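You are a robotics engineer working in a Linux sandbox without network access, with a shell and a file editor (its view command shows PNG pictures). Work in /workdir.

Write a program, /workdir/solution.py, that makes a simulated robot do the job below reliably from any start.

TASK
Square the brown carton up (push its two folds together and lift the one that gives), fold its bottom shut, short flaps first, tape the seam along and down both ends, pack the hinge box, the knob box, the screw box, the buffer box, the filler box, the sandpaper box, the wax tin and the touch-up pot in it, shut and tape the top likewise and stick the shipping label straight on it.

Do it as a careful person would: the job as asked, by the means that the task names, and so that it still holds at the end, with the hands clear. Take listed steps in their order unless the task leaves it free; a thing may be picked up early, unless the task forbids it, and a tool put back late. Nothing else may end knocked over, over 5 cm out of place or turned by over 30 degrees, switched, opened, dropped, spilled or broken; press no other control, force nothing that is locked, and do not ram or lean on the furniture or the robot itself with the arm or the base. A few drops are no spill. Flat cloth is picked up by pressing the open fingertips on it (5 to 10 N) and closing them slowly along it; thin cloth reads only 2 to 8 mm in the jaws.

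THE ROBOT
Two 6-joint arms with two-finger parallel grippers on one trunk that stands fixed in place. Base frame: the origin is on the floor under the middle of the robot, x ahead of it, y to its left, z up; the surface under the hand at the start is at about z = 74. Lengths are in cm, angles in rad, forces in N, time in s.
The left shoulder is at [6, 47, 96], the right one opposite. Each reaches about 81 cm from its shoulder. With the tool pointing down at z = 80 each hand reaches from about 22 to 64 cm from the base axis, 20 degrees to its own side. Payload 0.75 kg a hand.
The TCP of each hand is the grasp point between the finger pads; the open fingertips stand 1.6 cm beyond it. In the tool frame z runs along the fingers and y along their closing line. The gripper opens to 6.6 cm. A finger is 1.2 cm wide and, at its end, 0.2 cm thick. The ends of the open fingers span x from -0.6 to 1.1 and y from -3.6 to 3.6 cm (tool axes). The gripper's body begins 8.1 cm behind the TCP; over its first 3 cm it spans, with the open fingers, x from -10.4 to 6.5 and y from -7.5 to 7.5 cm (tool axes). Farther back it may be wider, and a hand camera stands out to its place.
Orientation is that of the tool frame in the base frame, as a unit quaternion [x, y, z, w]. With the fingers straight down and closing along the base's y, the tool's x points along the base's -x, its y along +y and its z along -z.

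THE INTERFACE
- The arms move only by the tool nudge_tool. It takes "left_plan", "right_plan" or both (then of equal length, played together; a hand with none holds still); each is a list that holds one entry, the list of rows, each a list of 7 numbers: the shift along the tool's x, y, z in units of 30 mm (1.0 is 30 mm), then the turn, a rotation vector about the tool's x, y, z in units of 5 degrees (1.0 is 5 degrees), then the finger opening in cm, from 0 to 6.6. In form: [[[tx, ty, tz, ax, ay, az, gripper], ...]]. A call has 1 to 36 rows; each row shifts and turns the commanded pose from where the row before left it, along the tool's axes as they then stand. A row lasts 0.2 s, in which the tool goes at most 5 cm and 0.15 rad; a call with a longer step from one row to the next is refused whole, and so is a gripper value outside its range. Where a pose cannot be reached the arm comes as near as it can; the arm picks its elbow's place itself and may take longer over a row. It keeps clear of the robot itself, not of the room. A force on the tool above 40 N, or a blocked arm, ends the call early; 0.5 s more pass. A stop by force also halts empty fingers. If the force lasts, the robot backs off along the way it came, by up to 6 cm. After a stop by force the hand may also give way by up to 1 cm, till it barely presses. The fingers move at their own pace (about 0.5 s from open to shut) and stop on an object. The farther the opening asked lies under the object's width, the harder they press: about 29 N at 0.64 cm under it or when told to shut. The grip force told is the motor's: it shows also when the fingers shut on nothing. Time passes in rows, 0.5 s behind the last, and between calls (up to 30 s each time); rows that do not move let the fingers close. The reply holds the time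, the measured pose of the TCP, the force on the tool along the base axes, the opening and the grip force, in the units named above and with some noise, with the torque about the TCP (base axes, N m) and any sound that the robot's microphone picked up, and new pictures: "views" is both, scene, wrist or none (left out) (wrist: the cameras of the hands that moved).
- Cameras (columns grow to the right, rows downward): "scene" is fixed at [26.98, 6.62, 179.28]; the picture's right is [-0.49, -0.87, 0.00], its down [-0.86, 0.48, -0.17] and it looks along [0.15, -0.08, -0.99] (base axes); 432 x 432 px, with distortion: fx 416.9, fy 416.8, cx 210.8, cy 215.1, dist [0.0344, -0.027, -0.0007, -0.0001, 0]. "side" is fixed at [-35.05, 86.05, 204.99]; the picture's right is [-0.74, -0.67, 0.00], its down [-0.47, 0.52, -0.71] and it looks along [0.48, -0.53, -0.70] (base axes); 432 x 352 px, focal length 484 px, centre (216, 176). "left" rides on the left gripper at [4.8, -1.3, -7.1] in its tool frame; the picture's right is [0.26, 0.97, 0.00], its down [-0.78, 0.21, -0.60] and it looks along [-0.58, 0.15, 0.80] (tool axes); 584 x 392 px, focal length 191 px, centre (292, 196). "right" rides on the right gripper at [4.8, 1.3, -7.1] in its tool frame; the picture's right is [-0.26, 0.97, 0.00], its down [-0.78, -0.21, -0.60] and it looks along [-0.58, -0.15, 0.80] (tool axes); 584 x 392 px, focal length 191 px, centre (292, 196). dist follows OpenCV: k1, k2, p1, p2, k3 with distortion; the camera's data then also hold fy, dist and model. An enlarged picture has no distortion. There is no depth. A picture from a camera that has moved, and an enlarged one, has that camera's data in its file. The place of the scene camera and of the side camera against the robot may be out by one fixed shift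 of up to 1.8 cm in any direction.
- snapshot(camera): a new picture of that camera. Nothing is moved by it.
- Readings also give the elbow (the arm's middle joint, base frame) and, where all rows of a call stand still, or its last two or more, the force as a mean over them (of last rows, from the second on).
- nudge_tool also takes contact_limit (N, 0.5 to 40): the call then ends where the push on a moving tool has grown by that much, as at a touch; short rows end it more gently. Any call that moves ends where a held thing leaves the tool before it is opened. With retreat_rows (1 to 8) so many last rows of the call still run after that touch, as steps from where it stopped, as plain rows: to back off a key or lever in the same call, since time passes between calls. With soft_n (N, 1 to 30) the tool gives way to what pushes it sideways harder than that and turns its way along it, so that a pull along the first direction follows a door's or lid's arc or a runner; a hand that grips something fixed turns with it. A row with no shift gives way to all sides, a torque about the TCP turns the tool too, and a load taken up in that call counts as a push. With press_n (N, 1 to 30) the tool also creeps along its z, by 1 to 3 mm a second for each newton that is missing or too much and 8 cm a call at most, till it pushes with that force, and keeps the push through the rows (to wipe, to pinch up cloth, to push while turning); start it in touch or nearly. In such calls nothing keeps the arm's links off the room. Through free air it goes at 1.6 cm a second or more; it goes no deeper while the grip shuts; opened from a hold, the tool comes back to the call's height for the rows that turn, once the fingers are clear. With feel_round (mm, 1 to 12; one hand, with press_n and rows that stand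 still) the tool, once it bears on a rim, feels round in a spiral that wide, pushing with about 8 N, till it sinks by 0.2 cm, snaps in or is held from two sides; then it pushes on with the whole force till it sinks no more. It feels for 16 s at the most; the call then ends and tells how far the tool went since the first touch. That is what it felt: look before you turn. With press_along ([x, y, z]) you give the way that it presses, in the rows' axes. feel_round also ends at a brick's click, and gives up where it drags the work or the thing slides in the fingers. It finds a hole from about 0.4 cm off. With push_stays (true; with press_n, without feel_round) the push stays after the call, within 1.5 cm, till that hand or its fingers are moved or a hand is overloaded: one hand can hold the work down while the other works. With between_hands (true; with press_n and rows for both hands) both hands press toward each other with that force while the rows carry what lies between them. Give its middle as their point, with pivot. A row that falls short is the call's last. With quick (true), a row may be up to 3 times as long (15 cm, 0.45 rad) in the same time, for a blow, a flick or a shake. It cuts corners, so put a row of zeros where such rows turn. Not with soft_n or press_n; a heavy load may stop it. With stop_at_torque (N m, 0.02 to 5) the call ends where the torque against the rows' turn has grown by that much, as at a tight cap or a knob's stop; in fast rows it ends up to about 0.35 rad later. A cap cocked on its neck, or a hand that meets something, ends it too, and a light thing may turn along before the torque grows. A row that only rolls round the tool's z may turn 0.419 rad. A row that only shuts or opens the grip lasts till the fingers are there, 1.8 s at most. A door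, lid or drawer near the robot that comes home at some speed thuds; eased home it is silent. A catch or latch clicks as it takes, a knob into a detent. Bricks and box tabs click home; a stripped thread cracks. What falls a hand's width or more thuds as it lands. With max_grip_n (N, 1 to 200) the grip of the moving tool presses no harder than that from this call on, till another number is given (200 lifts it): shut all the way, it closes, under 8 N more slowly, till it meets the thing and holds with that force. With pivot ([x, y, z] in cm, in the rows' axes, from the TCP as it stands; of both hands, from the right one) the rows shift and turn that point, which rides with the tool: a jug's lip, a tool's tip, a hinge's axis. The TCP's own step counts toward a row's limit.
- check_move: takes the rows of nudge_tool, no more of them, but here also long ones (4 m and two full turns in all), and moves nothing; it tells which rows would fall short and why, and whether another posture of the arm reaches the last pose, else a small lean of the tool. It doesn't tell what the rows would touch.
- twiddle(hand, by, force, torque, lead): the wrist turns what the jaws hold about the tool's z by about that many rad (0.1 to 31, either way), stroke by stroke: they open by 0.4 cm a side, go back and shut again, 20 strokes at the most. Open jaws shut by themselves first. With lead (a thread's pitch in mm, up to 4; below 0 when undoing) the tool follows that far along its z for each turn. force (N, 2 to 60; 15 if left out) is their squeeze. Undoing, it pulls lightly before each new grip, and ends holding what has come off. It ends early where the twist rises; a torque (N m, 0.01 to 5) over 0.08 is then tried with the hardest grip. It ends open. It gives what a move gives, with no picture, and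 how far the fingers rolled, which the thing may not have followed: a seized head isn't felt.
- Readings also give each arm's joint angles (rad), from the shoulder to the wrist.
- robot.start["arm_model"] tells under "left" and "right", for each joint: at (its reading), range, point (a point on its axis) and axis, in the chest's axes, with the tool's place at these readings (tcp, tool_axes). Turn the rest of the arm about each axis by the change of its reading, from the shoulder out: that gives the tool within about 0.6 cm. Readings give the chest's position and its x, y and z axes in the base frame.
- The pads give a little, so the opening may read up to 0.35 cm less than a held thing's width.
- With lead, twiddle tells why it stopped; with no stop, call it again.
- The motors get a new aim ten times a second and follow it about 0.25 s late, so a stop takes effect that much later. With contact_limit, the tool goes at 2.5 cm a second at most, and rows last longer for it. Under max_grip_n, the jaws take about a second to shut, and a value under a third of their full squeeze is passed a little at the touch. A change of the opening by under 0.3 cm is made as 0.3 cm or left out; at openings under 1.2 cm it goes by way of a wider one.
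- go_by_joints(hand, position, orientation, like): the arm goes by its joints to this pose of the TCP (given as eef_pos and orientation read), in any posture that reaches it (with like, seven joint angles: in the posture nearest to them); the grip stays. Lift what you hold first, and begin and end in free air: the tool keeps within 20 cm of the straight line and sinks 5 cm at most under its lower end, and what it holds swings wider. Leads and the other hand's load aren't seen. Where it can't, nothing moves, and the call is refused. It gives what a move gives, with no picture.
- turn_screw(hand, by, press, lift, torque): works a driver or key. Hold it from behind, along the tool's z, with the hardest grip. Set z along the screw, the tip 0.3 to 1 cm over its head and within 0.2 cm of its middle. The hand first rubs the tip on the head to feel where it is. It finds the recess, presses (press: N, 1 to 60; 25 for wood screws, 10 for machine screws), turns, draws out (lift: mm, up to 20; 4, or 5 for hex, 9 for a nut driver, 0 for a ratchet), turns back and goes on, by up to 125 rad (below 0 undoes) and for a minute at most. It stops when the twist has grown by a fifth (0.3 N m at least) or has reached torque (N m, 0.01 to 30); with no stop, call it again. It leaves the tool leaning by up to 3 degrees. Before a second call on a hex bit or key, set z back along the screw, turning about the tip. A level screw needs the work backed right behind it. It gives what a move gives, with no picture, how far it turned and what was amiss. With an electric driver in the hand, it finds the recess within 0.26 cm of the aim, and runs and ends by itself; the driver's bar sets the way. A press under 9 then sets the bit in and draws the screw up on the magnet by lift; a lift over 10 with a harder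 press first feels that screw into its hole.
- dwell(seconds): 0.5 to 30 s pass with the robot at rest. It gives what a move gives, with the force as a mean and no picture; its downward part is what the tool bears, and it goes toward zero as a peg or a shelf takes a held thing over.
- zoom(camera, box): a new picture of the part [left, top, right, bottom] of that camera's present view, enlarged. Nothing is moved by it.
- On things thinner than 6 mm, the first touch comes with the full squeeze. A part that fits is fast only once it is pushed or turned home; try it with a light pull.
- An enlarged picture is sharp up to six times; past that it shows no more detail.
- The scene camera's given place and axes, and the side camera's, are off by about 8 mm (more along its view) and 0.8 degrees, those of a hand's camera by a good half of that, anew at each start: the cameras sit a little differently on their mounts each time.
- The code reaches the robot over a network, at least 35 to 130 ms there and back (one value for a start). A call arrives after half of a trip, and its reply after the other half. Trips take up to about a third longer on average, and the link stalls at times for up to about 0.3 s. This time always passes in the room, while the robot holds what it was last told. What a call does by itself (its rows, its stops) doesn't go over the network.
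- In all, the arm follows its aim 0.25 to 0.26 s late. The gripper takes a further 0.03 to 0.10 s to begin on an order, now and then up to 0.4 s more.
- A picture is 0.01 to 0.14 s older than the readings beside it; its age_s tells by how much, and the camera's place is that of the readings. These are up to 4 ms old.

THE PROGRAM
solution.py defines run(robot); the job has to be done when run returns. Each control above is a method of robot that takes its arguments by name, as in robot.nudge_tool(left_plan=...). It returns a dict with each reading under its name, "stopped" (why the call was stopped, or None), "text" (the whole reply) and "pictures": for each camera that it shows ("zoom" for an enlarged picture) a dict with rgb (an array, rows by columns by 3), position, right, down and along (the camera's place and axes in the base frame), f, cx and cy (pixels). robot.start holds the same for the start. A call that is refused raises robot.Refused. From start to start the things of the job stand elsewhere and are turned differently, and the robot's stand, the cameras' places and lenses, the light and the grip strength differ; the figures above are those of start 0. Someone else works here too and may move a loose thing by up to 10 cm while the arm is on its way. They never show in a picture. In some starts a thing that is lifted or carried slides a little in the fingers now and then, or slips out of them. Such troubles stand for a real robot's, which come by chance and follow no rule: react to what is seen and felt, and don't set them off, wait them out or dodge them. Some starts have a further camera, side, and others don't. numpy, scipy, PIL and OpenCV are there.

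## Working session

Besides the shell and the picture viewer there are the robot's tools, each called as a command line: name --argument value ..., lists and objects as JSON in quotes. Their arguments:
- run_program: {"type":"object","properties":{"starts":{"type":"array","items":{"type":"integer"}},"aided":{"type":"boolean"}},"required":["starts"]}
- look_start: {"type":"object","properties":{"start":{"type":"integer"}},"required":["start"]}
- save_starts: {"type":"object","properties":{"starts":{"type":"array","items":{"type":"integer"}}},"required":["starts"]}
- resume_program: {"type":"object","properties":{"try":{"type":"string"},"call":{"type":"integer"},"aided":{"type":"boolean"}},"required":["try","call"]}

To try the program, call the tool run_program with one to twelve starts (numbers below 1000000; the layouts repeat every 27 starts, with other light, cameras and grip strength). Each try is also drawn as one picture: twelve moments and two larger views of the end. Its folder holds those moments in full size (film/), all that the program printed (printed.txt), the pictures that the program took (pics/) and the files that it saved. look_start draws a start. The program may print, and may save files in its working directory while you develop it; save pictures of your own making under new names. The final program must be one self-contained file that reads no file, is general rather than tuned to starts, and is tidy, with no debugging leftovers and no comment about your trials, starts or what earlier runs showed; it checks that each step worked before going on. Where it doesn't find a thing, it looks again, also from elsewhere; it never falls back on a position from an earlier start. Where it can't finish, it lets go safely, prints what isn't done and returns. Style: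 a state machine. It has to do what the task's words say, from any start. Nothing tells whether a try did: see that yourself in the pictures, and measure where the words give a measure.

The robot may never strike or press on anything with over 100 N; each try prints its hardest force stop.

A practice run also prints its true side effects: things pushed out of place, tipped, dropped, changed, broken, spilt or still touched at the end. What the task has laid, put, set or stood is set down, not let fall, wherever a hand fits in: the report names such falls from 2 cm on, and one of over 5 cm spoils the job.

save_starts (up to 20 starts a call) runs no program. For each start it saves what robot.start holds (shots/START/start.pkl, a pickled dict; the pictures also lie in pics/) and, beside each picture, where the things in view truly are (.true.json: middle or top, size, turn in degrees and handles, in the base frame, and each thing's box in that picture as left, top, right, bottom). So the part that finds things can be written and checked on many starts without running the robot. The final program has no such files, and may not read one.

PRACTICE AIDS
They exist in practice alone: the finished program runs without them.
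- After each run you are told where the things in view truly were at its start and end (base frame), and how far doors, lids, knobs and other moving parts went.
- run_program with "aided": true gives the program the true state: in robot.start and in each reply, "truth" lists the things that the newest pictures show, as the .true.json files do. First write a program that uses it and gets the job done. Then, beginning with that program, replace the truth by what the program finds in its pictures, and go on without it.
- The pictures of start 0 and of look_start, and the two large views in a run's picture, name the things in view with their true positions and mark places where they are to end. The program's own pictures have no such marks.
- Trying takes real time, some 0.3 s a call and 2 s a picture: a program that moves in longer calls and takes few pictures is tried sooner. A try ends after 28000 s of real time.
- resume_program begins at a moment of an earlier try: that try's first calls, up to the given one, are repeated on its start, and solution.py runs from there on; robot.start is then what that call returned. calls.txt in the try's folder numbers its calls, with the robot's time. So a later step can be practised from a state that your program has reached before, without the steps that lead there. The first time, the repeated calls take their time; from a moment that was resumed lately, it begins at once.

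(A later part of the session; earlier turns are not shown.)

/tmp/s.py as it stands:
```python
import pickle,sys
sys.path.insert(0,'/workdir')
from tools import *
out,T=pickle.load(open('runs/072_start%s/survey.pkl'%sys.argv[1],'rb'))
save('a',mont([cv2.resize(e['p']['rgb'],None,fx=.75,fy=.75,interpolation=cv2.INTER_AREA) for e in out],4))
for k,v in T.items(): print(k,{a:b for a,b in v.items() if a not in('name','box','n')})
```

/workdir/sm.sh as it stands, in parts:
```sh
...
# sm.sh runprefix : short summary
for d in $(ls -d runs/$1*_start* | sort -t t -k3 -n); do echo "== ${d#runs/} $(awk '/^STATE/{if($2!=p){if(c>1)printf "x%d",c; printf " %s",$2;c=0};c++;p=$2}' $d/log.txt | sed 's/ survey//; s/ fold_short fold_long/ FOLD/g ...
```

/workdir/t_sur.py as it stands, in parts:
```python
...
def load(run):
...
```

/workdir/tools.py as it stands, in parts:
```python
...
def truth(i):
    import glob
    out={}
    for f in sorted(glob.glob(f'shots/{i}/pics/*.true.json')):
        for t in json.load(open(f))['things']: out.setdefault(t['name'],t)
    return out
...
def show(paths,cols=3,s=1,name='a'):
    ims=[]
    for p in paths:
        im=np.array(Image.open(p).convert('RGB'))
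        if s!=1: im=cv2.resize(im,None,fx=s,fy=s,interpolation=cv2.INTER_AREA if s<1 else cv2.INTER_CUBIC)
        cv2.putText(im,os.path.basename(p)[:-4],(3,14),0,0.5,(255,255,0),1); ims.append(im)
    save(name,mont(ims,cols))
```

```bash
cd /workdir; cat src/a_base.py | sed -n 1,394p
```

```text
"""Square up, tape, pack, seal and label the brown carton. Lengths in cm, base frame."""
import re
from collections import Counter, namedtuple
from functools import lru_cache
from itertools import product

import cv2
import numpy as np
from scipy import ndimage
from scipy.spatial import cKDTree
from scipy.spatial.transform import Rotation

LEFT, RIGHT = "left", "right"
SIDE = {LEFT: -1, RIGHT: 1}
TABLE = 74.0
TIP = 1.6
OPEN = 6.6


class Trouble(Exception):
    """A step that could not be done or did not work."""


class NoWay(Trouble):
    """A pose that the arm cannot get to."""


# ---------------------------------------------------------------- geometry

def vec(*values):
    return np.array(values, float)


EX, EY, EZ = np.eye(3)


def unit(v):
    return np.asarray(v, float) / np.linalg.norm(v)


def turn(axis, degrees):
    return cv2.Rodrigues(unit(axis) * np.radians(degrees))[0]


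def rx(degrees):
    c, s = np.cos(np.radians(degrees)), np.sin(np.radians(degrees))
    return np.array([[1, 0, 0], [0, c, -s], [0, s, c]])


def ry(degrees):
    c, s = np.cos(np.radians(degrees)), np.sin(np.radians(degrees))
    return np.array([[c, 0, s], [0, 1, 0], [-s, 0, c]])


def rz(degrees):
    c, s = np.cos(np.radians(degrees)), np.sin(np.radians(degrees))
    return np.array([[c, -s, 0], [s, c, 0], [0, 0, 1]])


def sind(degrees):
    return np.sin(np.radians(degrees))


def cosd(degrees):
    return np.cos(np.radians(degrees))


def heading(v):
    return np.degrees(np.arctan2(v[1], v[0]))


def wrap(degrees, period=360):
    return (degrees + period / 2) % period - period / 2


def ramp(value, start, end):
    return np.clip((value - start) / (end - start), 0, 1)


def rotvec(R):
    return Rotation.from_matrix(R).as_rotvec()


def from_rotvec(v):
    return cv2.Rodrigues(np.array(v, float))[0]


def axes(z, x):
    """The rotation with this z axis whose x axis is nearest to x."""
    z = unit(z)
    x = unit(np.asarray(x, float) - z * np.dot(x, z))
    return np.c_[x, np.cross(z, x), z]


DOWN = axes(-EZ, -EX)


class Pose:
    def __init__(self, p=(0, 0, 0), R=np.eye(3)):
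        self.p, self.R = np.array(p, float), np.array(R, float)

    def __matmul__(self, other):
        if isinstance(other, Pose):
            return Pose(self.p + self.R @ other.p, self.R @ other.R)
        return np.asarray(other, float) @ self.R.T + self.p

    def __add__(self, shift):
        return Pose(self.p + shift, self.R)

    def inv(self):
        return Pose(-self.R.T @ self.p, self.R.T)

    def ahead(self, cm):
        return self + self.R[:, 2] * cm

    def toward(self, other, part):
        return Pose(self.p + (other.p - self.p) * part, self.R @ from_rotvec(rotvec(self.R.T @ other.R) * part))

    def gap(self, other):
        """Distance in cm and angle in degrees to the other pose."""
        cosine = np.clip((np.trace(self.R.T @ other.R) - 1) / 2, -1, 1)
        return np.linalg.norm(self.p - other.p), np.degrees(np.arccos(cosine))


def tip_at(point, R):
    """The tool pose that has its fingertips at the point."""
    return Pose(point, R).ahead(-TIP)


def on_table(x, y, yaw):
    return Pose((x, y, TABLE), rz(yaw))


# ---------------------------------------------------------------- kinematics (joint angles in degrees)

UPPER_ARM = vec(6, 0, 30)
FOREARM, HAND = 30.0, 20.0
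JOINT_LOW = vec(-175, -104, 2, -175, -105, -175)
JOINT_HIGH = vec(109, 70, 178, 175, 126, 175)
FLANGE = np.array([[0, 0, 1], [0, 1, 0], [-1, 0, 0.0]])


def shoulder(hand):
    return vec(6, -47 * SIDE[hand], 96)


def chain(hand, q):
    """Elbow, wrist and tool pose at these joint angles."""
    s = SIDE[hand]
    upper = rz(s * q[0]) @ ry(q[1])
    fore = upper @ ry(q[2] - 90)
    elbow = shoulder(hand) + upper @ UPPER_ARM
    wrist = elbow + fore[:, 0] * FOREARM
    last = fore @ rx(s * q[3]) @ ry(q[4]) @ rx(s * q[5])
    return elbow, wrist, Pose(wrist + last[:, 0] * HAND, last @ FLANGE)


def forward(hand, q):
    return chain(hand, q)[2]


def postures(hand, pose):
    """Both wrist postures for a tool pose, and how many cm of stretch the arm has to spare."""
    s = SIDE[hand]
    w = pose.p - pose.R[:, 2] * HAND - shoulder(hand)
    d, upper = np.linalg.norm(w), np.linalg.norm(UPPER_ARM)
    bend = np.arctan2(UPPER_ARM[0], UPPER_ARM[2])
    lift = np.arccos(np.clip((upper ** 2 + d * d - FOREARM ** 2) / (2 * upper * d), -1, 1))
    fold = np.arccos(np.clip((d * d - upper ** 2 - FOREARM ** 2) / (2 * upper * FOREARM), -1, 1))
    arm = np.degrees([s * np.arctan2(w[1], w[0]), np.arctan2(np.hypot(w[0], w[1]), w[2]) - lift - bend, fold + bend])
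    M = (rz(s * arm[0]) @ ry(arm[1] + arm[2] - 90)).T @ pose.R @ FLANGE.T
    found = [np.r_[arm, np.degrees([s * np.arctan2(f * M[1, 0], -f * M[2, 0]), f * np.arccos(np.clip(M[0, 0], -1, 1)),
                                    s * np.arctan2(f * M[0, 1], f * M[0, 2])])] for f in (1, -1)]
    return found, upper + FOREARM - d


def inverse(hand, pose, near):
    """The joint angles for a tool pose that continue from `near`."""
    found = [near + wrap(q - near) for q in postures(hand, pose)[0]]
    return min(found, key=lambda q: np.abs(q - near).sum())


def slack(q):
    """Degrees left to the nearest joint limit, the stretched elbow counting as one."""
    return min((q - JOINT_LOW).min(), (JOINT_HIGH - q).min(), q[2] - 28)


def sag_and_friction(hand, q):
    """By how many degrees gravity pulls the joints off their command and friction holds them back."""
    elbow, wrist, tool = chain(hand, q)
    outward = rz(SIDE[hand] * q[0])[:, 0]
    load = (0.5 * elbow + 0.6 * wrist + 0.3 * tool.p - 1.4 * shoulder(hand)) @ outward / 50
    return vec(0, 1.16 * load - 0.4, 0, 0, 0.1, 0), vec(0.15, 0.33 + 0.79 * abs(load), 0.55, 0.3, 0.3, 0.3)


# ---------------------------------------------------------------- motion

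class Arm:
    """One arm: its calibration, where it is and what it has been told."""

    def __init__(self, hand, reading):
        self.hand = hand
        self.offsets = np.zeros(6)
        self.play = np.zeros(6)
        self.mount = Pose()
        self.load = None
        self.gain = np.ones(3)
        self.way = np.zeros(6)
        self.bias = np.zeros(6)
        self.traits = np.tile(vec(0, 1), (6, 1))
        self.doubt = np.tile(np.diag([0.2, 0.3]) ** 2, (6, 1, 1))
        self.read(reading)
        self.grip = min(OPEN, self.opening)
        self.command = self.reported
        self.aim = self.joints.copy()

    def read(self, reading):
        name = self.hand + "_"
        self.joints = np.degrees(np.array(reading[name + "joint angles"])[[0, 1, 3, 4, 5, 6]])
        self.reported = Pose(reading[name + "eef_pos"], Rotation.from_quat(reading[name + "orientation"]).as_matrix())
        self.opening = reading[name + "opening"]
        self.force = np.array(reading[name + "force"])

    @property
    def q(self):
        return self.joints + self.offsets

    @property
    def pose(self):
        """Where the tool truly is."""
        return forward(self.hand, self.q)

    @property
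    def goal(self):
        """Where the tool was last sent."""
        return forward(self.hand, self.aim + self.offsets)

    @property
    def tip(self):
        return self.pose.ahead(TIP).p

    def lag(self, q):
        """How far the joints rest from their command, given the way they last moved."""
        sag, friction = sag_and_friction(self.hand, q)
        return sag + self.traits[:, 0] - self.way * friction * self.traits[:, 1]

    def learn(self):
        """After a move through free air: refines each joint's sag and friction."""
        friction = sag_and_friction(self.hand, self.joints)[1]
        for j, miss in enumerate(self.joints - self.aim + self.bias):
            if abs(self.way[j]) == 1 and abs(miss) < 1.3:
                row = vec(1, -self.way[j] * friction[j])
                gain = self.doubt[j] @ row / (row @ self.doubt[j] @ row + 0.25 ** 2)
                self.traits[j] += gain * miss
                self.doubt[j] += np.diag([0.04, 0.02]) ** 2 - np.outer(gain, row @ self.doubt[j])

    def resting_command(self):
        """The command under which the arm would rest where it is."""
        return forward(self.hand, self.joints - self.lag(self.joints))

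    def commands(self, path):
        """Tool commands that lead the joints along a path of true joint angles, in spite of friction."""
        poses = []
        for q in path:
            q = q - self.offsets
            self.way = np.clip(self.way + (q - self.aim) / 0.15, -1, 1)
            self.bias *= np.exp(-np.abs(q - self.aim).max() / 25)
            self.aim = q
            poses.append(forward(self.hand, q - self.lag(q) - self.bias))
        return poses


class Motion:
    """Moves one or both hands along paths of true tool poses."""

    def __init__(self, robot):
        self.robot = robot
        self.reply = robot.start
        self.heard = Counter()
        self.arms = {hand: Arm(hand, robot.start) for hand in SIDE}

    def take(self, reply):
        self.reply = reply
        self.heard.update(re.findall(r"\w+", " ".join(re.findall(r"heard:(.*)", reply["text"]))))
        for arm in self.arms.values():
            arm.read(reply)
        return reply

    def play(self, commands, **options):
        """Sends tool commands row by row; returns why the robot stopped, or None."""
        rows = {hand: [] for hand in commands}
        ends = {hand: [self.arms[hand].command] for hand in commands}
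        for step in zip(*commands.values()):
            gaps = [ends[hand][-1].gap(pose) for hand, pose in zip(commands, step)]
            parts = int(max(max(cm / 4.8, angle / 8.3) for cm, angle in gaps)) + 1
            for hand, pose in zip(commands, step):
                first = ends[hand][-1]
                for k in range(1, parts + 1):
                    ends[hand].append(first.toward(pose, k / parts))
                    change = ends[hand][-2].inv() @ ends[hand][-1]
                    rows[hand].append([*(change.p / 3), *(np.degrees(rotvec(change.R)) / 5), self.arms[hand].grip])
        count = len(next(iter(rows.values())))
        size = -(-count // -(-count // 36))
        for first in range(0, count, size):
            plans = {hand + "_plan": [np.array(rows[hand][first:first + size]).tolist()] for hand in rows}
            reply = self.take(self.robot.nudge_tool(**plans, **options))
            short = re.search(r".*out of reach.*", reply["text"])
            stopped = reply["stopped"] or short and short.group()
            if stopped:
                self.resume(stopped, {hand: poses[first:first + size + 1] for hand, poses in ends.items()})
                return stopped
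        for hand in commands:
            self.arms[hand].command = ends[hand][-1]
        return None

    def resume(self, why, ends):
        """Finds where the commands stand after a stop; a hard one also resets that of the hand at rest."""
        row = re.search(r"row (\d+)", why)
        for hand, arm in self.arms.items():
            if hand in ends or "the measured one" in why:
                arm.command, arm.aim = arm.reported, arm.joints.copy()
        for hand, poses in ends.items():
            arm = self.arms[hand]
            k = min(int(row.group(1)), len(poses) - 1) if row else 0
            if "out of reach" in why:
                arm.command = arm.resting_command() if hand + " hand out of reach" in self.reply["text"] else poses[k]
            elif row and "row's line" in why:
                way = poses[k].p - poses[k - 1].p
                arm.command = poses[k]
                if np.linalg.norm(way) > 0.02:
                    arm.command = poses[k] + unit(way) * (unit(way) @ (arm.reported.p - poses[k].p))

    def trace(self, paths, free=True, **options):
        """Follows paths of true joint angles, one row for each entry; `free` if nothing pushes back."""
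        joints = np.stack([np.vstack([self.arms[hand].aim + self.arms[hand].offsets, path])
                           for hand, path in paths.items()])
        parts = np.ceil(np.abs(np.diff(joints, axis=1)).max(axis=(0, 2)) / 11 + 1e-6).astype(int)
        stopped = self.play({hand: self.arms[hand].commands(
            [q for a, b, n in zip(path, path[1:], parts) for q in np.linspace(a, b, n + 1)[1:]])
            for hand, path in zip(paths, joints)}, **options)
        if free and not stopped:
            for hand in paths:
                self.arms[hand].learn()
        return stopped

    def move(self, speed=3.0, spin=7.0, **options):
        """Goes straight through the tool poses given as left= and right=, at `speed` cm a row."""
        legs = {hand: options.pop(hand) for hand in SIDE if hand in options}
        legs = {hand: [self.arms[hand].goal] + ([way] if isinstance(way, Pose) else list(way))
                for hand, way in legs.items()}
        paths = {hand: [self.arms[hand].aim + self.arms[hand].offsets] for hand in legs}
        for k in range(max(map(len, legs.values())) - 1):
            pairs = {hand: (way[min(k, len(way) - 1)], way[min(k + 1, len(way) - 1)]) for hand, way in legs.items()}
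            gaps = [a.gap(b) for a, b in pairs.values()]
            count = max(1, int(np.ceil(max(max(cm / speed, angle / spin) for cm, angle in gaps) - 1e-3)))
            for hand, (a, b) in pairs.items():
                for i in range(1, count + 1):
                    paths[hand].append(inverse(hand, a.toward(b, i / count), paths[hand][-1]))
        return self.trace({hand: path[1:] for hand, path in paths.items()}, **options)

    def swing(self, **options):
        """Goes by the joints to the true joint angles given as left= and right=."""
        goals = {hand: options.pop(hand) for hand in SIDE if hand in options}
        starts = {hand: self.arms[hand].aim + self.arms[hand].offsets for hand in goals}
        count = max(int(np.max(np.abs(goals[hand] - starts[hand]) / vec(4, 4, 5, 7, 7, 8))) + 1 for hand in goals)
        return self.trace({hand: np.linspace(starts[hand], goals[hand], count + 1)[1:] for hand in goals}, **options)

    def settle(self, *hands, within=0.25, tries=3):
        """In free air: takes out what is left between each tool and its goal."""
        for _ in range(tries):
            commands = {}
            for hand in hands:
                arm = self.arms[hand]
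                cm, angle = arm.pose.gap(arm.goal)
                error = arm.joints - arm.aim
                if cm > 1.5 or angle > 3:
                    arm.command = arm.resting_command()
                    arm.bias = np.zeros(6)
                elif cm > within or angle > 5 * within:
                    arm.bias = np.clip(arm.bias + 0.8 * error, -2, 2)
                else:
                    continue
                arm.way = np.where(np.abs(error) > 0.3, -0.8 * np.sign(error), arm.way)
                commands[hand] = arm.commands([arm.aim + arm.offsets] * 2)
            if not commands:
                return
            self.play(commands)

    def jaws(self, rows=3, **options):
        """Sets the finger openings given as left= and right=."""
        hands = [hand for hand in SIDE if hand in options]
        for hand in hands:
            self.arms[hand].grip = options.pop(hand)
        return self.play({hand: [self.arms[hand].command] * rows for hand in hands}, **options)
```

```bash
cd /workdir; cat src/b_shapes.py | cut -c1-200; cat tools.py | head -40; cat t_far.py
```

```text
# ---------------------------------------------------------------- shapes

LONG, WIDE, HIGH, FLAP = 12.15, 8.65, 5.05, 8.5
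LABEL_LONG, LABEL_WIDE, FEEDER_HIGH = 5.7, 3.8, 7.5


class Block:
    """An upright or tilted box, for keeping clear of it."""

    def __init__(self, name, pose, half):
        self.name, self.pose, self.half = name, pose, np.array(half, float)
        self.low, self.high = pose.p - abs(pose.R) @ self.half, pose.p + abs(pose.R) @ self.half

    @classmethod
    def around(cls, name, pose, points):
        low, high = points.min(axis=0), points.max(axis=0)
        return cls(name, pose @ Pose((low + high) / 2), (high - low) / 2)

    def distance(self, points):
        out = self.excess((points - self.pose.p) @ self.pose.R)
        return np.linalg.norm(np.maximum(out, 0), axis=-1) + np.minimum(out.max(axis=-1), 0)

    def excess(self, local):
        return np.abs(local) - self.half


class Cylinder(Block):
    def excess(self, local):
        return np.stack([np.hypot(local[..., 0], local[..., 1]), np.abs(local[..., 2])], axis=-1) - self.half[[0, 2]]


def lofted(*sections):
    """Points on the skin of a body given by cross-sections (z, x low, x high, y low, y high)."""
    sections = np.array(sections, float)
    points = []
    for a, b in zip(sections, sections[1:]):
        for z, x0, x1, y0, y1 in np.linspace(a, b, int(np.abs(b - a).max() / 1.2) + 2):
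            points += [(x, y, z) for x in np.linspace(x0, x1, int((x1 - x0) / 1.3) + 2)
                       for y in np.linspace(y0, y1, int((y1 - y0) / 1.3) + 2)
                       if x in (x0, x1) or y in (y0, y1) or z == sections[0, 0]]
    return np.unique(np.round(points, 2), axis=0)


FINGER = lofted((TIP, -0.4, 0.9, 0, 0.15), (-4, -2.4, 2.6, 0.45, 2.4), (-5.5, -2.9, 2.9, 0.55, 2.6), (-7.5, -2, 2, 0.7, 2.6))
BODY = {"rail": lofted((-7.5, -2, 2, -7.6, 7.6), (-10.3, -2.4, 2.4, -7.6, 7.6)),
        "wrist": lofted((-8.8, -3.9, 3.2, -2.2, 2.2), (-13.6, -3.9, 3, -2.5, 2.5), (-22, -3, 3, -3, 3)),
        "housing": lofted((-9.7, -10.4, -10, -2.3, 2.3), (-11.4, -11.4, -4, -2.3, 2.3),
                          (-12.3, -11.8, -4, -2.3, 2.3), (-14.2, -8.2, -4, -2.3, 2.3)),
        "camera": lofted((-7, 3, 6.1, -2.4, 2.4), (-9.2, 3, 6.1, -2.4, 2.4))}


def fingers(opening):
    one = FINGER + EY * opening / 2
    return np.vstack([one, one * vec(1, -1, 1)])


@lru_cache
def hull(opening):
    """Points on the whole hand."""
    return np.vstack([fingers(opening), *BODY.values()])


def corners(low, high):
    return np.array([(x, y, z) for x in (low[0], high[0]) for y in (low[1], high[1]) for z in (low[2], high[2])], float)


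def patch(x0, x1, y0, y1):
    """Points that cover a level rectangle."""
    return np.array([(x, y, 0) for x in np.linspace(x0, x1, int((x1 - x0) / 1.5) + 2)
                     for y in np.linspace(y0, y1, int((y1 - y0) / 1.5) + 2)])


def drum(centre, radius, low, high, step=20):
    return np.array([centre + radius * rz(a)[:, 0] + z * EZ for a in range(0, 360, step) for z in (low, high)])


def flap_pose(top, end, side, degrees):
    """Frame on the hinge of the flap at an end or a side (-1 or 1): z along the flap, x out of its outer face."""
    hinge = Pose(vec(side * WIDE, end * LONG, 0.3 * abs(side)), rz(heading((side, end))))
    return top @ hinge @ Pose(R=ry(-degrees))


LYING, BOTTOM_UP, UPRIGHT = "lying", "bottom up", "upright"


class Carton:
    """The opened carton. `top` lies in the mouth that is worked on, z out of it, y along the seam, square to
    the long wall at +x. `flaps` are the angles at that mouth: the short ones at -y and +y, the long at -x and +x."""

    def __init__(self, stance, x, y, yaw, shear=0.0, *flaps):
        self.stance, self.shear, self.flaps = stance, shear, tuple(flaps or (0, 0, 0, 0))
        self.values = vec(x, y, yaw, shear, *self.flaps)
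        self.depth = 2 * HIGH + FLAP * (stance != UPRIGHT)
        self.foot = on_table(x, y, yaw)
        self.top = self.foot + EZ * (self.depth + 0.1 * (stance == UPRIGHT))
        if stance == LYING:
            self.top = self.foot @ Pose((-HIGH, 0, WIDE * (2 * cosd(shear) - 1)), ry(-90))

    def folded(self, *flaps):
        return Carton(self.stance, *self.values[:4], *flaps)

    def sheared(self, shear, turned=0):
        """The carton lying on the same spot, sheared so and turned by so much."""
        x, y, _ = self.foot @ vec(0, 2 * WIDE * (sind(self.shear) - sind(shear)), 0)
        return Carton(LYING, x, y, self.values[2] + turned, shear)

    def around(self):
        """Like cartons, shifted and turned about this one."""
        return [self] + [Carton(self.stance, *(self.values + np.r_[x, y, yaw, np.zeros(5)]))
                         for x, y in ((0, 0), (7, 0), (0, 7), (-7, 0), (0, -7)) for yaw in (-25, 25)]

    def panels(self):
        """The corners of the four walls and the four flaps."""
        back = np.array([(WIDE, -LONG, 0), (WIDE, LONG, 0)])
        front = back + 2 * WIDE * vec(-cosd(self.shear), sind(self.shear), 0)
        edges = np.array([(front[0], back[0]), (back[1], front[1]), (front[1], front[0]), back])
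        along = edges[:, 1] - edges[:, 0]
        inward = np.cross(EZ, along) / np.linalg.norm(along, axis=1, keepdims=True)
        angles = np.array(self.flaps)[:, None]
        hinges = edges + 0.3 * EZ * vec(0, 0, 1, 1)[:, None, None]
        tips = hinges + FLAP * (inward * sind(angles) + EZ * cosd(angles))[:, None]
        walls = np.concatenate([edges, edges - EZ * self.depth], axis=1)
        return self.top @ np.concatenate([walls, np.concatenate([hinges, tips], axis=1)])

    def shapes(self):
        panels = self.panels()
        return [*panels, *([panels[:2, 2:].reshape(-1, 3)] if self.stance == UPRIGHT else [])]

    def blocks(self):
        """The walls and flaps; while it stands open they are thickened outward, so that no hand slips through."""
        more = 0.65 * (self.stance == UPRIGHT and max(self.flaps[2:]) < 45)
        return [Block("carton", Pose((b + c) / 2, axes(c - a, b - a)) @ Pose(more * outward * EY),
                      (np.linalg.norm(b - a) / 2, 0.15 + more, np.linalg.norm(c - a) / 2))
                for (a, b, c, _), outward in zip(self.panels(), np.repeat((1, -1), 4))]

    def points(self):
        u, v = np.mgrid[0:1:9j, 0:1:7j].reshape(2, -1, 1)
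        return np.vstack([a + u * (b - a) + v * (c - a) for a, b, c, _ in self.panels()])


ROLLER = vec(14.1, -5.15, 0)
ROLL, ROLL_RADIUS = vec(3.85, 0.7, 0), 5.3
GUN_HIGH = 2.9
GUN_HANGING = Pose((-5.1, -1.7, -1.35), axes((0.735, 0, -0.68), EX))
GUN = np.vstack([drum(ROLL, ROLL_RADIUS, -2.9, 2.5), drum(ROLL, ROLL_RADIUS, -1, 1), drum(ROLLER, 1.2, -2.6, 2.6),
                 [vec(x, -1.7 + y, z) for x in np.arange(-15, -1.5, 1.2) for y in (-1.1, 1.1) for z in (-1.7, 1.7)]])
HUB = ROLL + vec(-0.75, 0.1, 0.2)
GUN_IN_VIEW = drum(HUB, ROLL_RADIUS, -2.9, 2.5, 10), drum(HUB, 3.65, 2.5, 2.5, 10), corners((-9.75, -2.7, -1.2), (-3, -0.8, 1.8))


def held_gun(x=0, y=0, swing=0, pry=0):
    """The gun in the tool's frame: shifted in the fingers, swung about their closing line and prying them apart."""
    return GUN_HANGING.inv() @ Pose(GUN_HANGING.p + (x, y, 0), ry(swing) @ rz(pry)) @ Pose(-GUN_HANGING.p)
import pickle, json, numpy as np, cv2
from PIL import Image
def st(i): return pickle.load(open(f'shots/{i}/start.pkl','rb'))
def truth(i):
    import glob
    out={}
    for f in sorted(glob.glob(f'shots/{i}/pics/*.true.json')):
        for t in json.load(open(f))['things']: out.setdefault(t['name'],t)
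    return out
def save(name,img,s=1):
    if s!=1: img=cv2.resize(img,None,fx=s,fy=s,interpolation=cv2.INTER_CUBIC)
    Image.fromarray(img).save('v/'+name+'.png')
def mont(ims,cols):
    h=max(i.shape[0] for i in ims); w=max(i.shape[1] for i in ims)
    rows=(len(ims)+cols-1)//cols
    M=np.zeros((h*rows,w*cols,3),np.uint8)
    for k,i in enumerate(ims): M[k//cols*h:k//cols*h+i.shape[0],k%cols*w:k%cols*w+i.shape[1]]=i
    return M
import glob, sys, os
def lastrun():
    return sorted(glob.glob('runs/*'))[-1]
def pic(path):
    d=json.load(open(path[:-4]+'.json')); d={k:(np.array(v) if isinstance(v,list) else v) for k,v in d.items()}
    d['rgb']=np.array(Image.open(path).convert('RGB')); return d
def pics(run,pat='*'): return sorted(glob.glob(f'{run}/pics/{pat}.png'))
def show(paths,cols=3,s=1,name='a'):
    ims=[]
    for p in paths:
        im=np.array(Image.open(p).convert('RGB'))
        if s!=1: im=cv2.resize(im,None,fx=s,fy=s,interpolation=cv2.INTER_AREA if s<1 else cv2.INTER_CUBIC)
        cv2.putText(im,os.path.basename(p)[:-4],(3,14),0,0.5,(255,255,0),1); ims.append(im)
    save(name,mont(ims,cols))
from t_sur import *
def state(run,name_n):
    f=open('runs/%s/state.pkl'%run,'rb')
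    while 1:
        k,d=pickle.load(f)
        if k==name_n: return d
if __name__=='__main__':
  for run,n,trim in (('092_start121',134,(0.04,.15,1.14)),('092_start126',153,(-.17,.13,.85)),('092_start114',138,(0,.1,1))):
    d=state(run,n); top=d['carton'].top; a=d['arms'][RIGHT]; sk=plan_skew(top,GUN_HANGING)
    print(run,d['carton'].values[:3],'skew',sk,a.offsets)
    for aside,dp,cm in ((0,0,0),(0,0,3),(0,.4,3.4),(1.1,.3,3.4),(-1.1,.3,3.4),(2,.3,3.4),(1.1,.3,1),(2,.3,1)):
        p=FAR_END.first+(FAR_END.last-FAR_END.first)*cm/3
        o=[]
        for pt in (p+.3*EY,p-EY*2*(1+dp)):
            pose=gun_at(top,pt+aside*EX+trim,66,sk)@GUN_HANGING; q=postures(RIGHT,pose)[0][0]; o.append((q-a.offsets).round())
        print(aside,dp,cm,*o,pose.p.round(1),chain(RIGHT,q)[1].round(1),chain(RIGHT,q)[0].round(1))
```

View /workdir/runs/093_start150/pics/397_left.png

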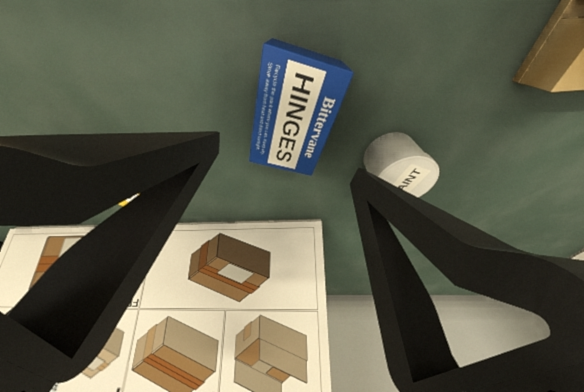

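```bash
cd /workdir; sed -n '394,402p' runs/093_start150/calls.txt | cut -c1-200; ls runs/093_start150/pics | tail -8; grep -n "class Item" -A28 src/c_vision.py | cut -c1-180; grep -n "def make_items" -A14 src/c_vision.py | cut -c1-200
```

```text
394 735.4 s nudge_tool
395 735.4 s snapshot
396 736.7 s nudge_tool
397 738.0 s nudge_tool
398 740.6 s nudge_tool
399 741.8 s nudge_tool
400 741.9 s snapshot
401 742.1 s snapshot
402 743.7 s nudge_tool
546_left.json
546_left.png
551_left.json
551_left.png
552_scene.json
552_scene.png
555_scene.json
555_scene.png
350:class Item(Thing):
351-    """One of the goods; its frame lies in the middle of its underside, with x along its length."""
352-
353-    def __init__(self, name, colour, size, round_=False):
354-        self.colour, self.round = colour, round_
355-        look = look_of([GREY, WHITE]) if colour == WHITE else \
356-            look_of([colour], [GREY, WHITE], [CARD] if colour in (ORANGE, YELLOW) else [])
357-        super().__init__(name, look, [], (0, 0, 0), 0, (0,) if round_ else (0, 45, 90, 135), (1, 1, 0 if round_ else 12))
358-        self.resize(size)
359-
360-    def resize(self, size):
361-        self.size = self.length, self.width, self.height = size
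362-        self.mark, self.patch = EZ * self.height * 0.8, self.width
363-        half = vec(self.length, self.width, 0) / 2
364-        self.shapes = [drum(0, half[0], 0, self.height) if self.round else corners(-half, half + EZ * self.height)]
365-
366-
367-def make_items():
368-    return {item.name: item for item in (
369-        Item("hinge box", BLUE, (7, 4.8, 3.6)), Item("knob box", TEAL, (5, 4.8, 4)),
370-        Item("screw box", YELLOW, (5.8, 4, 2.8)), Item("buffer box", RED, (5.5, 3.8, 2.2)),
371-        Item("filler box", ORANGE, (7, 3.4, 2.2)), Item("sandpaper box", PURPLE, (7, 4.8, 2.5)),
372-        Item("wax tin", GREEN, (5, 5, 2.6), True), Item("touch-up pot", WHITE, (4.4, 4.4, 4), True))}
373-
374-
375-class Gun(Thing):
376-    def __init__(self):
377-        shapes = [drum(ROLL, ROLL_RADIUS, 0.3, 5.4), corners((-15, -3, 1.2), (-1.9, -0.5, 4.6))]
378-        super().__init__("tape gun", look_of([RED, ORANGE], maybe=[CARD]), shapes, ROLL + EZ * 5, 10,
367:def make_items():
368-    return {item.name: item for item in (
369-        Item("hinge box", BLUE, (7, 4.8, 3.6)), Item("knob box", TEAL, (5, 4.8, 4)),
370-        Item("screw box", YELLOW, (5.8, 4, 2.8)), Item("buffer box", RED, (5.5, 3.8, 2.2)),
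371-        Item("filler box", ORANGE, (7, 3.4, 2.2)), Item("sandpaper box", PURPLE, (7, 4.8, 2.5)),
372-        Item("wax tin", GREEN, (5, 5, 2.6), True), Item("touch-up pot", WHITE, (4.4, 4.4, 4), True))}
373-
374-
375-class Gun(Thing):
376-    def __init__(self):
377-        shapes = [drum(ROLL, ROLL_RADIUS, 0.3, 5.4), corners((-15, -3, 1.2), (-1.9, -0.5, 4.6))]
378-        super().__init__("tape gun", look_of([RED, ORANGE], maybe=[CARD]), shapes, ROLL + EZ * 5, 10,
379-                         range(-180, 180, 30), (1.2, 1.2, 10))
380-
381-    def blocks(self):
```

```bash
cd /workdir; python3 - <<'E'
from tools import *
import json,glob
r='runs/093_start150'
out=[]
for p in sorted(glob.glob(r+'/pics/*.json')):
    d=json.load(open(p))
    if 'left' in p and d['position'][0]>45 and int(p.split('/')[-1][:3])>380: out.append((p,np.round(d['position'],1)))
for o in out[:12]: print(o)
show([o[0][:-5]+'.png' for o in out[:2]]+sorted(glob.glob(r+'/pics/*scene.png'))[-1:],3,1,'a')
E
```

```text
('runs/093_start150/pics/397_left.json', array([55.9, 29. , 89.7]))
('runs/093_start150/pics/429_left.json', array([60.9, 33.9, 89.5]))
('runs/093_start150/pics/444_left.json', array([60.4, 19.8, 83.8]))
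('runs/093_start150/pics/449_left.json', array([53.4, 24. , 83.8]))
('runs/093_start150/pics/463_left.json', array([60.3, 19.8, 83.8]))
('runs/093_start150/pics/468_left.json', array([53.4, 23.9, 84. ]))
('runs/093_start150/pics/484_left.json', array([57. , 10.7, 83.5]))
('runs/093_start150/pics/489_left.json', array([49.9, 15.2, 83.4]))
('runs/093_start150/pics/505_left.json', array([60.3, 19.7, 83.6]))
('runs/093_start150/pics/510_left.json', array([53.3, 23.9, 83.8]))
('runs/093_start150/pics/525_left.json', array([57. , 10.7, 83.6]))
('runs/093_start150/pics/530_left.json', array([50.2, 15.1, 83.6]))
```

View /workdir/v/a.png

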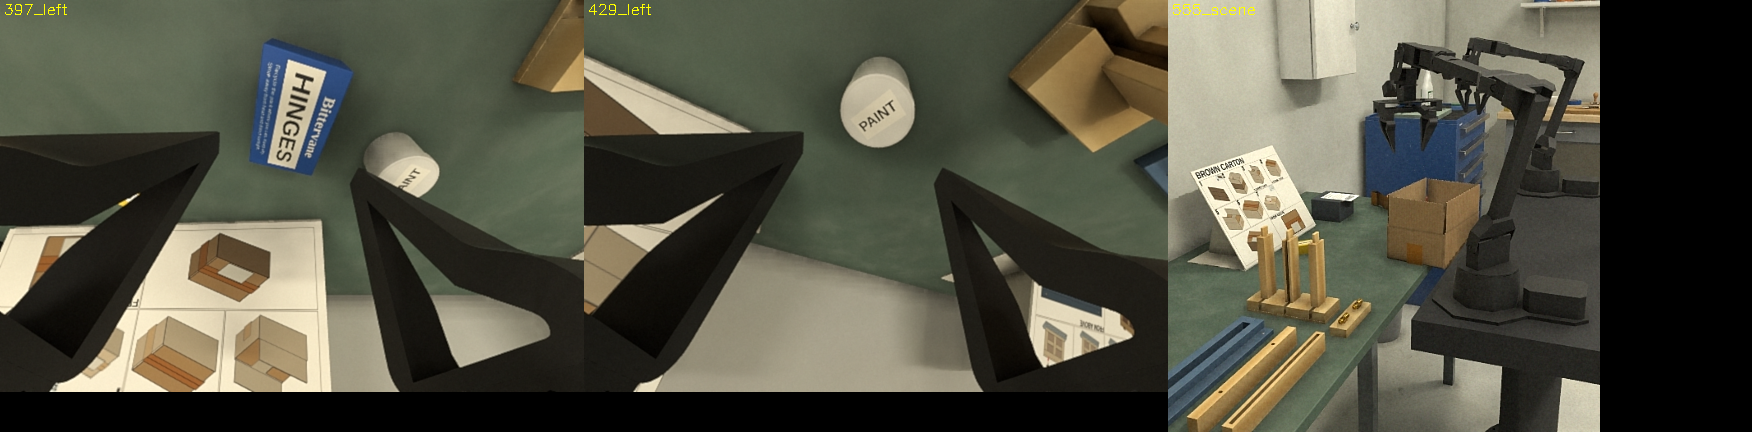

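```bash
cd /workdir; python3 - <<'E'
from tools import *
r='runs/093_start150'
show([r+'/pics/%s_left.png'%k for k in (444,449)],2,1,'a')
E
cat t_sur.py | head -30; python3 - <<'E'
import sys; sys.path.insert(0,'/workdir')
from tools import *
import os; os.chdir('/workdir')
for l in range(27):
    T=truth(l)
    print(l,[(n.split()[0],np.round(t['centre'][:2]).tolist(),round(t['yaw'])) for n,t in T.items() if n.split()[-1] in('box','tin','pot') and (t['centre'][0]>60)])
E
```

```text
import sys,glob,pickle,time,json,os,types
for f in ('a_base','b_shapes','c_vision','d_plan','e_job'): exec(open('/workdir/src/%s.py'%f).read())
m=types.ModuleType('devmod'); sys.modules['devmod']=m; vars(m).update({k:v for k,v in globals().items() if isinstance(v,type)})
from tools import save,mont,pic,truth
np.set_printoptions(precision=2,suppress=True,linewidth=200)
PAINT=np.uint8([(0,0,0),(255,0,255),(60,90,60),(180,140,90),(130,130,130),(255,255,255),(0,0,255),(0,200,200),(255,255,0),(255,0,0),(255,128,0),(140,0,200),(0,255,0)])
def load(run):
    arms=pickle.load(open(run+'/state.pkl','rb'))[1]['arms']; V=[]
    P={h:sorted(glob.glob(run+'/pics/*_%s.png'%h))[:9] for h in SIDE}
    cam=lambda p:Pose(p['position'],axes(p['along'],p['right']))
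    seat={h:arms[h].reported.inv()@cam(pic(P[h][0])) for h in SIDE}
    for k,poses in enumerate(SURVEY):
        for h,pose in zip(SIDE,poses):
            a=arms[h]; g=postures(h,pose)[0][0]; a.commands(np.linspace(a.aim,g,10)[1:]); p=pic(P[h][k+1])
            a.reported=cam(p)@seat[h].inv(); a.joints=inverse(h,a.reported,g); V.append(View(a,p))
    return V
def calibrated(run):
    f='/tmp/sur_%s.pkl'%os.path.basename(run)
    if os.path.exists(f):
        V=pickle.load(open(f,'rb'))
    else:
        V=load(run); Calibration(V); pickle.dump(V,open(f,'wb'))
    for h in SIDE:
        own=[v for v in V if v.arm.hand==h]; balance(own[0].arm,own)
    for v in V: v.develop()
    return V
def allruns():
    R={}
    for r in sorted(glob.glob('/workdir/runs/*')):
        if int(os.path.basename(r)[:3])>=73 and os.path.exists(r+'/state.pkl') and open(r+'/log.txt').readline().startswith('STATE survey'): R[int(r.split('start')[1])]=r
0 [('knob', [62.0, 24.0], -104), ('wax', [61.0, 9.0], -54), ('touch-up', [63.0, -11.0], 9)]
1 [('sandpaper', [66.0, 32.0], 60), ('wax', [65.0, 9.0], -169)]
2 [('screw', [65.0, 21.0], -83), ('wax', [62.0, -6.0], -15)]
3 [('filler', [62.0, 7.0], -67), ('wax', [62.0, -7.0], 124)]
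4 []
5 [('wax', [64.0, -25.0], 6), ('touch-up', [65.0, 27.0], -12)]
6 [('filler', [64.0, 12.0], -111), ('touch-up', [68.0, 30.0], 52)]
7 [('screw', [66.0, 22.0], -13), ('buffer', [66.0, 12.0], 99), ('filler', [62.0, 37.0], -67)]
8 [('filler', [61.0, 36.0], -143), ('sandpaper', [62.0, 8.0], -87)]
9 [('hinge', [61.0, 8.0], -72), ('screw', [62.0, -6.0], 67)]
10 [('screw', [64.0, 10.0], 28), ('wax', [61.0, -15.0], 74), ('touch-up', [62.0, 24.0], -57)]
11 [('screw', [62.0, 8.0], -28), ('filler', [62.0, 19.0], 105)]
12 [('touch-up', [61.0, -3.0], 166)]
13 [('filler', [65.0, 19.0], -102)]
14 [('filler', [64.0, -12.0], -19), ('touch-up', [61.0, 24.0], -142)]
15 [('screw', [66.0, 12.0], 46), ('touch-up', [66.0, 37.0], 157)]
16 [('screw', [62.0, 19.0], -79), ('wax', [61.0, 30.0], -62)]
17 [('buffer', [64.0, -8.0], -90)]
18 [('wax', [60.0, -17.0], -31), ('touch-up', [61.0, 4.0], 55)]
19 [('buffer', [63.0, 30.0], 177)]
20 [('wax', [63.0, 24.0], -58)]
21 [('screw', [64.0, 13.0], 2), ('wax', [64.0, -10.0], 73), ('touch-up', [64.0, 27.0], 144)]
22 [('wax', [61.0, 7.0], -23)]
23 [('screw', [63.0, 39.0], -33), ('filler', [61.0, 9.0], -165)]
24 [('buffer', [61.0, 39.0], -147), ('touch-up', [64.0, 11.0], -64)]
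25 [('screw', [62.0, 32.0], -150), ('buffer', [65.0, 49.0], 148), ('filler', [62.0, 9.0], -84), ('touch-up', [63.0, 20.0], -130)]
26 [('buffer', [63.0, 19.0], 115), ('filler', [64.0, 8.0], 42), ('touch-up', [60.0, 36.0], -81)]
```

View /workdir/v/a.png

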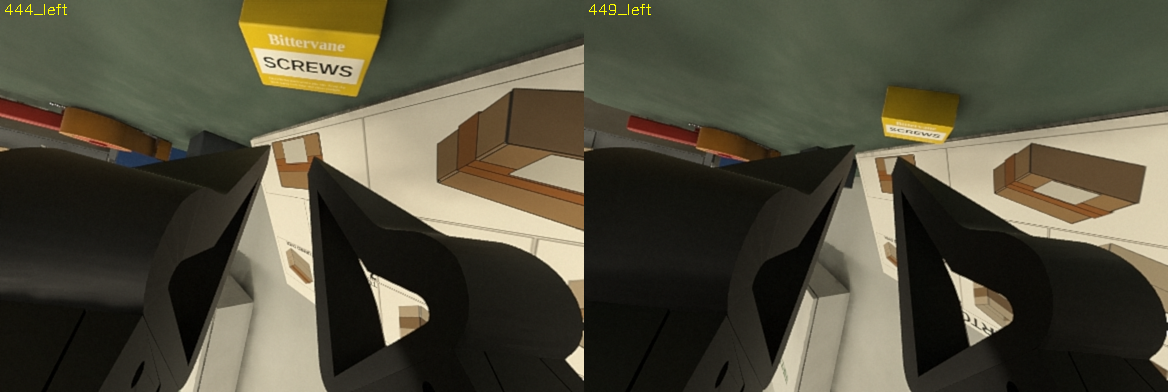

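```bash
cd /workdir; grep -E "^STATE|TROUBLE|PLAN (pick_opt|plan_sett|plan_drag|plan_squ)|SEE|SEARCH|heard" runs/093_start139/log.txt | cut -c1-150 | head -42
```

```text
STATE survey 0 t 0
  SEE flat carton True m0.82 moved 0.0 err [-0.1 -0.2] 1
  SEE tape gun True m0.91 moved 0.0 err [0. 0.] 2
  SEE shipping label True m0.78 moved 0.1 err [0.1 0.1] 0
  SEE hinge box True m0.92 moved 0.0 err [-0.3 0.4] 0
  SEE knob box True m0.85 moved 0.0 err [-0.3 0.2] 0
  SEE screw box True m0.97 moved 0.0 err [-0.1 0.3] -1
  SEE buffer box True m0.84 moved 0.0 err [-0.4 0.7] -1
  SEE filler box True m1.00 moved 0.0 err [0. 0.1] -1
  SEE sandpaper box True m0.92 moved 0.1 err [-0.4 0.4] -0
  SEE wax tin True m0.87 moved 0.0 err [-0.1 0.2] -0
  SEE touch-up pot True m0.84 moved 0.0 err [-0.1 0.4] 0
STATE clear 8 t 20
  PLAN plan_squaring 3.80 slide [0. 4.5] shift 0 x 0 stop (27, 40, 0) lead (27, 0) 2.8s
  PLAN pick_options hinge box [34. 17.] 17 0.5s
  PLAN plan_setting_aside hinge box 7.05 ('left', 0, 180, 0) [34. 17.] -> [60. 43.5] 0.5s
  PLAN pick_options knob box [33. 4.] 34 1.2s
  PLAN plan_setting_aside knob box 7.03 ('left', 0, 90, 0) [33. 4.] -> [60. 43.5] 1.2s
  SEE hinge box True m0.99 moved 0.1 err [-0.4 0.3] 0
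17 41 put_down:1948 l [34.5 16.5 99.8] e[0. 0. 0.] F[-2 2 0] g0.0 G16 heard: thud stopped in row 5 (left hand): the held thing left the tool; the comm
  NOTE 17 put_down:1948 heard: thud stopped in row 5 (left hand): the held thing left the tool; the commanded pose is now the measured one
TROUBLE clear 17 stopped in row 5 (left hand): the held thing left the tool; the commanded pose is now the measured one [1846, 1864]
STATE recover 18 t 41
  SEE hinge box True m0.99 moved 2.3 err [-0.4 0. ] -0
  SEE flat carton True m0.89 moved 0.3 err [0.1 -0.2] 1
STATE clear 26 t 53
  PLAN plan_squaring 3.82 slide [-0. 4.5] shift 0 x 0 stop (27, 40, 0) lead (27, 0) 5.1s
  PLAN pick_options hinge box [37. 16.] 17 0.5s
  PLAN plan_setting_aside hinge box 7.06 ('left', 0, 180, 0) [37. 16.] -> [60. 43.5] 0.5s
  PLAN pick_options knob box [33. 4.] 34 0.6s
  PLAN plan_setting_aside knob box 7.03 ('left', 0, 90, 0) [33. 4.] -> [60. 43.5] 0.6s
  SEE hinge box True m0.99 moved 0.4 err [-0.3 0.4] 0
  SEE hinge box True m0.99 moved 0.0 err [-0.4 0.5] 0
  PLAN pick_options knob box [33. 4.] 34 0.5s
  PLAN plan_setting_aside knob box 6.97 ('left', 0, 90, 0) [33. 4.] -> [57. 22.5] 0.5s
  SEE knob box True m0.98 moved 0.3 err [-0.5 0.4] 0
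  SEE knob box True m0.89 moved 0.2 err [-0.2 0.3] 0
  SEE flat carton True m0.85 moved 1.9 err [0.4 -0.1] 1
STATE clear 61 t 120
  PLAN plan_squaring 4.55 slide [0. 0.] shift 3 x 0 stop (27, 40, 0) lead (27, 0) 2.4s
STATE open_up 61 t 120
  PLAN plan_squaring 4.55 slide [0. 0.] shift 3 x 0 stop (27, 40, 0) lead (27, 0) 1.2s
```

```bash
cd /workdir; for s in 161 142; do echo == $s; awk '/^STATE take_label/{f=1} f' runs/093_start$s/log.txt | sed 's/ (the readings are.*//' | cut -c1-260 | head -32; done
```

```text
== 161
STATE take_label 531 t 926
532 929 park:1588 l [27.8 32.6 110.1] e[-0.2 -0.4 0.1] F[0 0 -4] g6.6
533 933 take_label:2334 r [61.2 -23.4 90. ] e[0.1 -0.2 -0.3] F[-8 -1 1] g6.6
  SEE shipping label True m0.86 moved 0.3 err [0. -0.2] 0
  PLAN plan_label 1.61 (30, 15, -1) 0.2s
535 939 take_label:2340 r [58.1 -19.6 87.3] e[-0.2 0.4 -0.2] F[1 1 4] g2.6
536 940 take_label:2341 r [58.3 -19.4 81.7] e[-0. 0.5 0.2] F[-4 -2 3] g2.6
537 941 settle:387 r [58.4 -20. 81.4] e[0.1 -0.1 -0.1] F[1 1 1] g2.6
538 943 take_label:2343 r [61.3 -18.4 81.4] e[0. -0.2 -0.1] F[-5 -4 3] g2.6
539 944 take_label:2344 r [61.6 -18.2 81.9] e[0.3 0. 0.4] F[-14 -7 11] g0.1
540 945 take_label:2345 r [61.3 -18.2 83.2] e[-0. -0.1 0.2] F[5 2 -7] g0.0
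541 948 take_label:2346 r [57.9 -20.2 93.8] e[0. -0. 0.3] F[5 4 -5] g0.0
STATE lay_label 541 t 948
542 952 lay_label:2360 r [35.8 -3.7 96.5] e[0.4 -0.2 -0. ] F[-1 -7 1] g0.0 G33
543 953 settle:387 r [35.4 -3.5 96.7] e[0. 0. 0.2] F[1 1 -3] g0.0
545 955 lay_label:2364 r [35.5 -3.7 88.9] e[0.1 -0.1 0.1] F[-1 -2 2] g0.0
546 957 lay_label:2365 r [34.5 -2.7 85.7] e[0.1 0.1 0.7] F[0 -1 -4] g0.0
547 958 lay_label:2367 r [34.6 -2.6 86.5] e[0.2 0.2 0.9] F[1 5 -3] g1.4
548 960 lay_label:2368 r [33. -1.8 85.9] e[0.2 -0.1 0.3] F[0 -8 1] g1.4
549 962 lay_label:2369 r [31.8 -0.9 92.1] e[0.2 -0. 0.6] F[0 0 -4] g1.4
STATE press_label 549 t 962
550 964 find_laid_label:2392 l [40.4 4.5 97.5] e[0.3 0.1 0.1] F[-6 5 0] g6.6
552 968 park:1588 l [27.9 32.7 110.2] e[-0.1 -0.3 0.2] F[5 -3 3] g6.6
554 977 press_label:2378 r [28.5 -7.2 89.7] e[0.2 0.2 0.2] F[4 8 0] g2.6
555 978 press_label:2380 r [28.9 -7.5 86.1] e[0.6 -0.1 0.1] F[1 2 3] g2.6
556 980 press_label:2381 r [28.8 -7.6 84.4] e[0.5 -0.1 1. ] F[-1 -5 23] g2.6
557 981 press_label:2382 r [28.8 -7.3 86.2] e[0.5 0.1 0.2] F[0 0 -4] g2.6
558 982 press_label:2380 r [32.2 -6.8 85.8] e[0. -0.1 -0.2] F[-4 -7 -1] g2.6
559 984 press_label:2381 r [32.5 -6.8 84.4] e[0.3 -0. 1. ] F[-3 -4 22] g2.6
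560 985 press_label:2382 r [32.4 -6.7 86.4] e[0.2 0.1 0.4] F[0 0 -4] g2.6
561 986 press_label:2380 r [36.2 -6.2 86. ] e[0. -0.1 0. ] F[-6 -7 0] g2.6
562 988 press_label:2381 r [36.3 -6. 84.3] e[0.2 0.1 0.9] F[-4 -3 22] g2.6
== 142
STATE take_label 766 t 1250
767 1254 park:1588 l [27.7 32.7 109.9] e[-0.2 -0.3 -0.1] F[1 0 -4] g6.6
768 1258 take_label:2334 r [66.3 -27.2 90.4] e[-0.1 0.4 0.1] F[-8 -1 1] g6.6
  SEE shipping label True m0.95 moved 0.1 err [-0.7 -0.8] -1
  PLAN plan_label 1.88 (10, 15, -1) 0.3s
770 1262 take_label:2340 r [68.7 -31.1 85.5] e[0. 0. 0.] F[8 1 -4] g2.5 right hand out of reach, approached as far as the arm can: row 15 (row 15: the arm can't take that pose from this posture; short by 0.2 cm and 0.087 rad)
  NOTE 770 take_label:2340 right hand out of reach, approached as far as the arm can: row 15 (row 15: the arm can't take that pose from this posture; short by 0.2 cm and 0.087 rad)
TROUBLE take_label 770 right hand out of reach, approached as far as the arm can: row 15 (row 15: the arm can't take that pose from this posture; short by 0.2 cm and 0.087 rad) [2340, 1581]
STATE recover 771 t 1262
772 1264 unhand:2419 l [27.7 32.7 110.2] e[-0.3 -0.3 0.2] F[1 -1 -2] g6.6 r [68.7 -31. 85.6] e[-0. 0. 0.1] F[8 0 -6] g3.9
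773 1267 park:1588 r [28. -33.2 109.6] e[0. -0.2 -0.4] F[5 3 3] g6.6
STATE assess 773 t 1267
774 1270 measure_carton:1675 l [30.1 0.3 108. ] e[0.2 -0.3 0.2] F[-2 4 -1] g6.6
776 1272 measure_carton:1675 l [18. 2. 99.2] e[0.1 0.1 -0. ] F[-1 -7 0] g6.6
778 1274 measure_carton:1675 r [37.4 -19.4 108.7] e[0.2 -0.4 0.2] F[-6 -4 -2] g6.6
780 1276 measure_carton:1675 r [35.7 -29.9 100.5] e[-0.1 0. -0.1] F[6 1 0] g6.6
  CARTON assess upright 4 m0.92 [38.6 -8.2 55.6] err [-0.5 -0.5 -0. ] yaw 1 tilt 90 wall [88.4]/90 flaps [90.0, 90.0, 90.0, 90.3] / [90. 90. 93. 98.] 0.4s
STATE take_label 781 t 1276
782 1281 park:1588 l [27.7 32.7 110.1] e[-0.3 -0.3 0.1] F[0 0 -3] g6.6
783 1284 take_label:2334 r [66.3 -27.1 90.8] e[0.1 -0.2 0.2] F[-7 -2 1] g6.6
  SEE shipping label True m0.99 moved 0.2 err [-0.8 -0.9] -1
  PLAN plan_label 1.88 (10, 15, -1) 0.3s
785 1287 take_label:2340 r [64.3 -25.7 87.3] e[0.2 0.2 -0.2] F[1 0 3] g2.5
786 1288 take_label:2341 r [64.3 -25.6 81.5] e[0.2 0.2 -0. ] F[-4 -2 4] g2.5
787 1289 settle:387 r [64.1 -25.8 81.2] e[-0.1 0.1 -0.3] F[6 3 -6] g2.5
788 1290 settle:387 r [64.1 -25.8 81.4] e[-0.1 0. -0.1] F[4 1 -6] g2.5
789 1291 take_label:2343 r [67.4 -24.5 81.7] e[0.1 -0.1 0.2] F[-6 -3 4] g2.5
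790 1293 take_label:2344 r [67.6 -24.4 81.8] e[0.2 -0. 0.3] F[-9 -4 6] g0.0
791 1294 take_label:2345 r [67.3 -24.5 82.8] e[-0. -0.1 -0.2] F[7 2 -6] g0.0
792 1297 take_label:2346 r [63.7 -26.1 93.2] e[-0. -0.1 -0.3] F[5 2 -5] g0.0
STATE lay_label 792 t 1297
793 1301 lay_label:2360 r [38.8 -2.9 96.9] e[0.6 0.5 0.4] F[-2 -10 0] g0.0 G23
```

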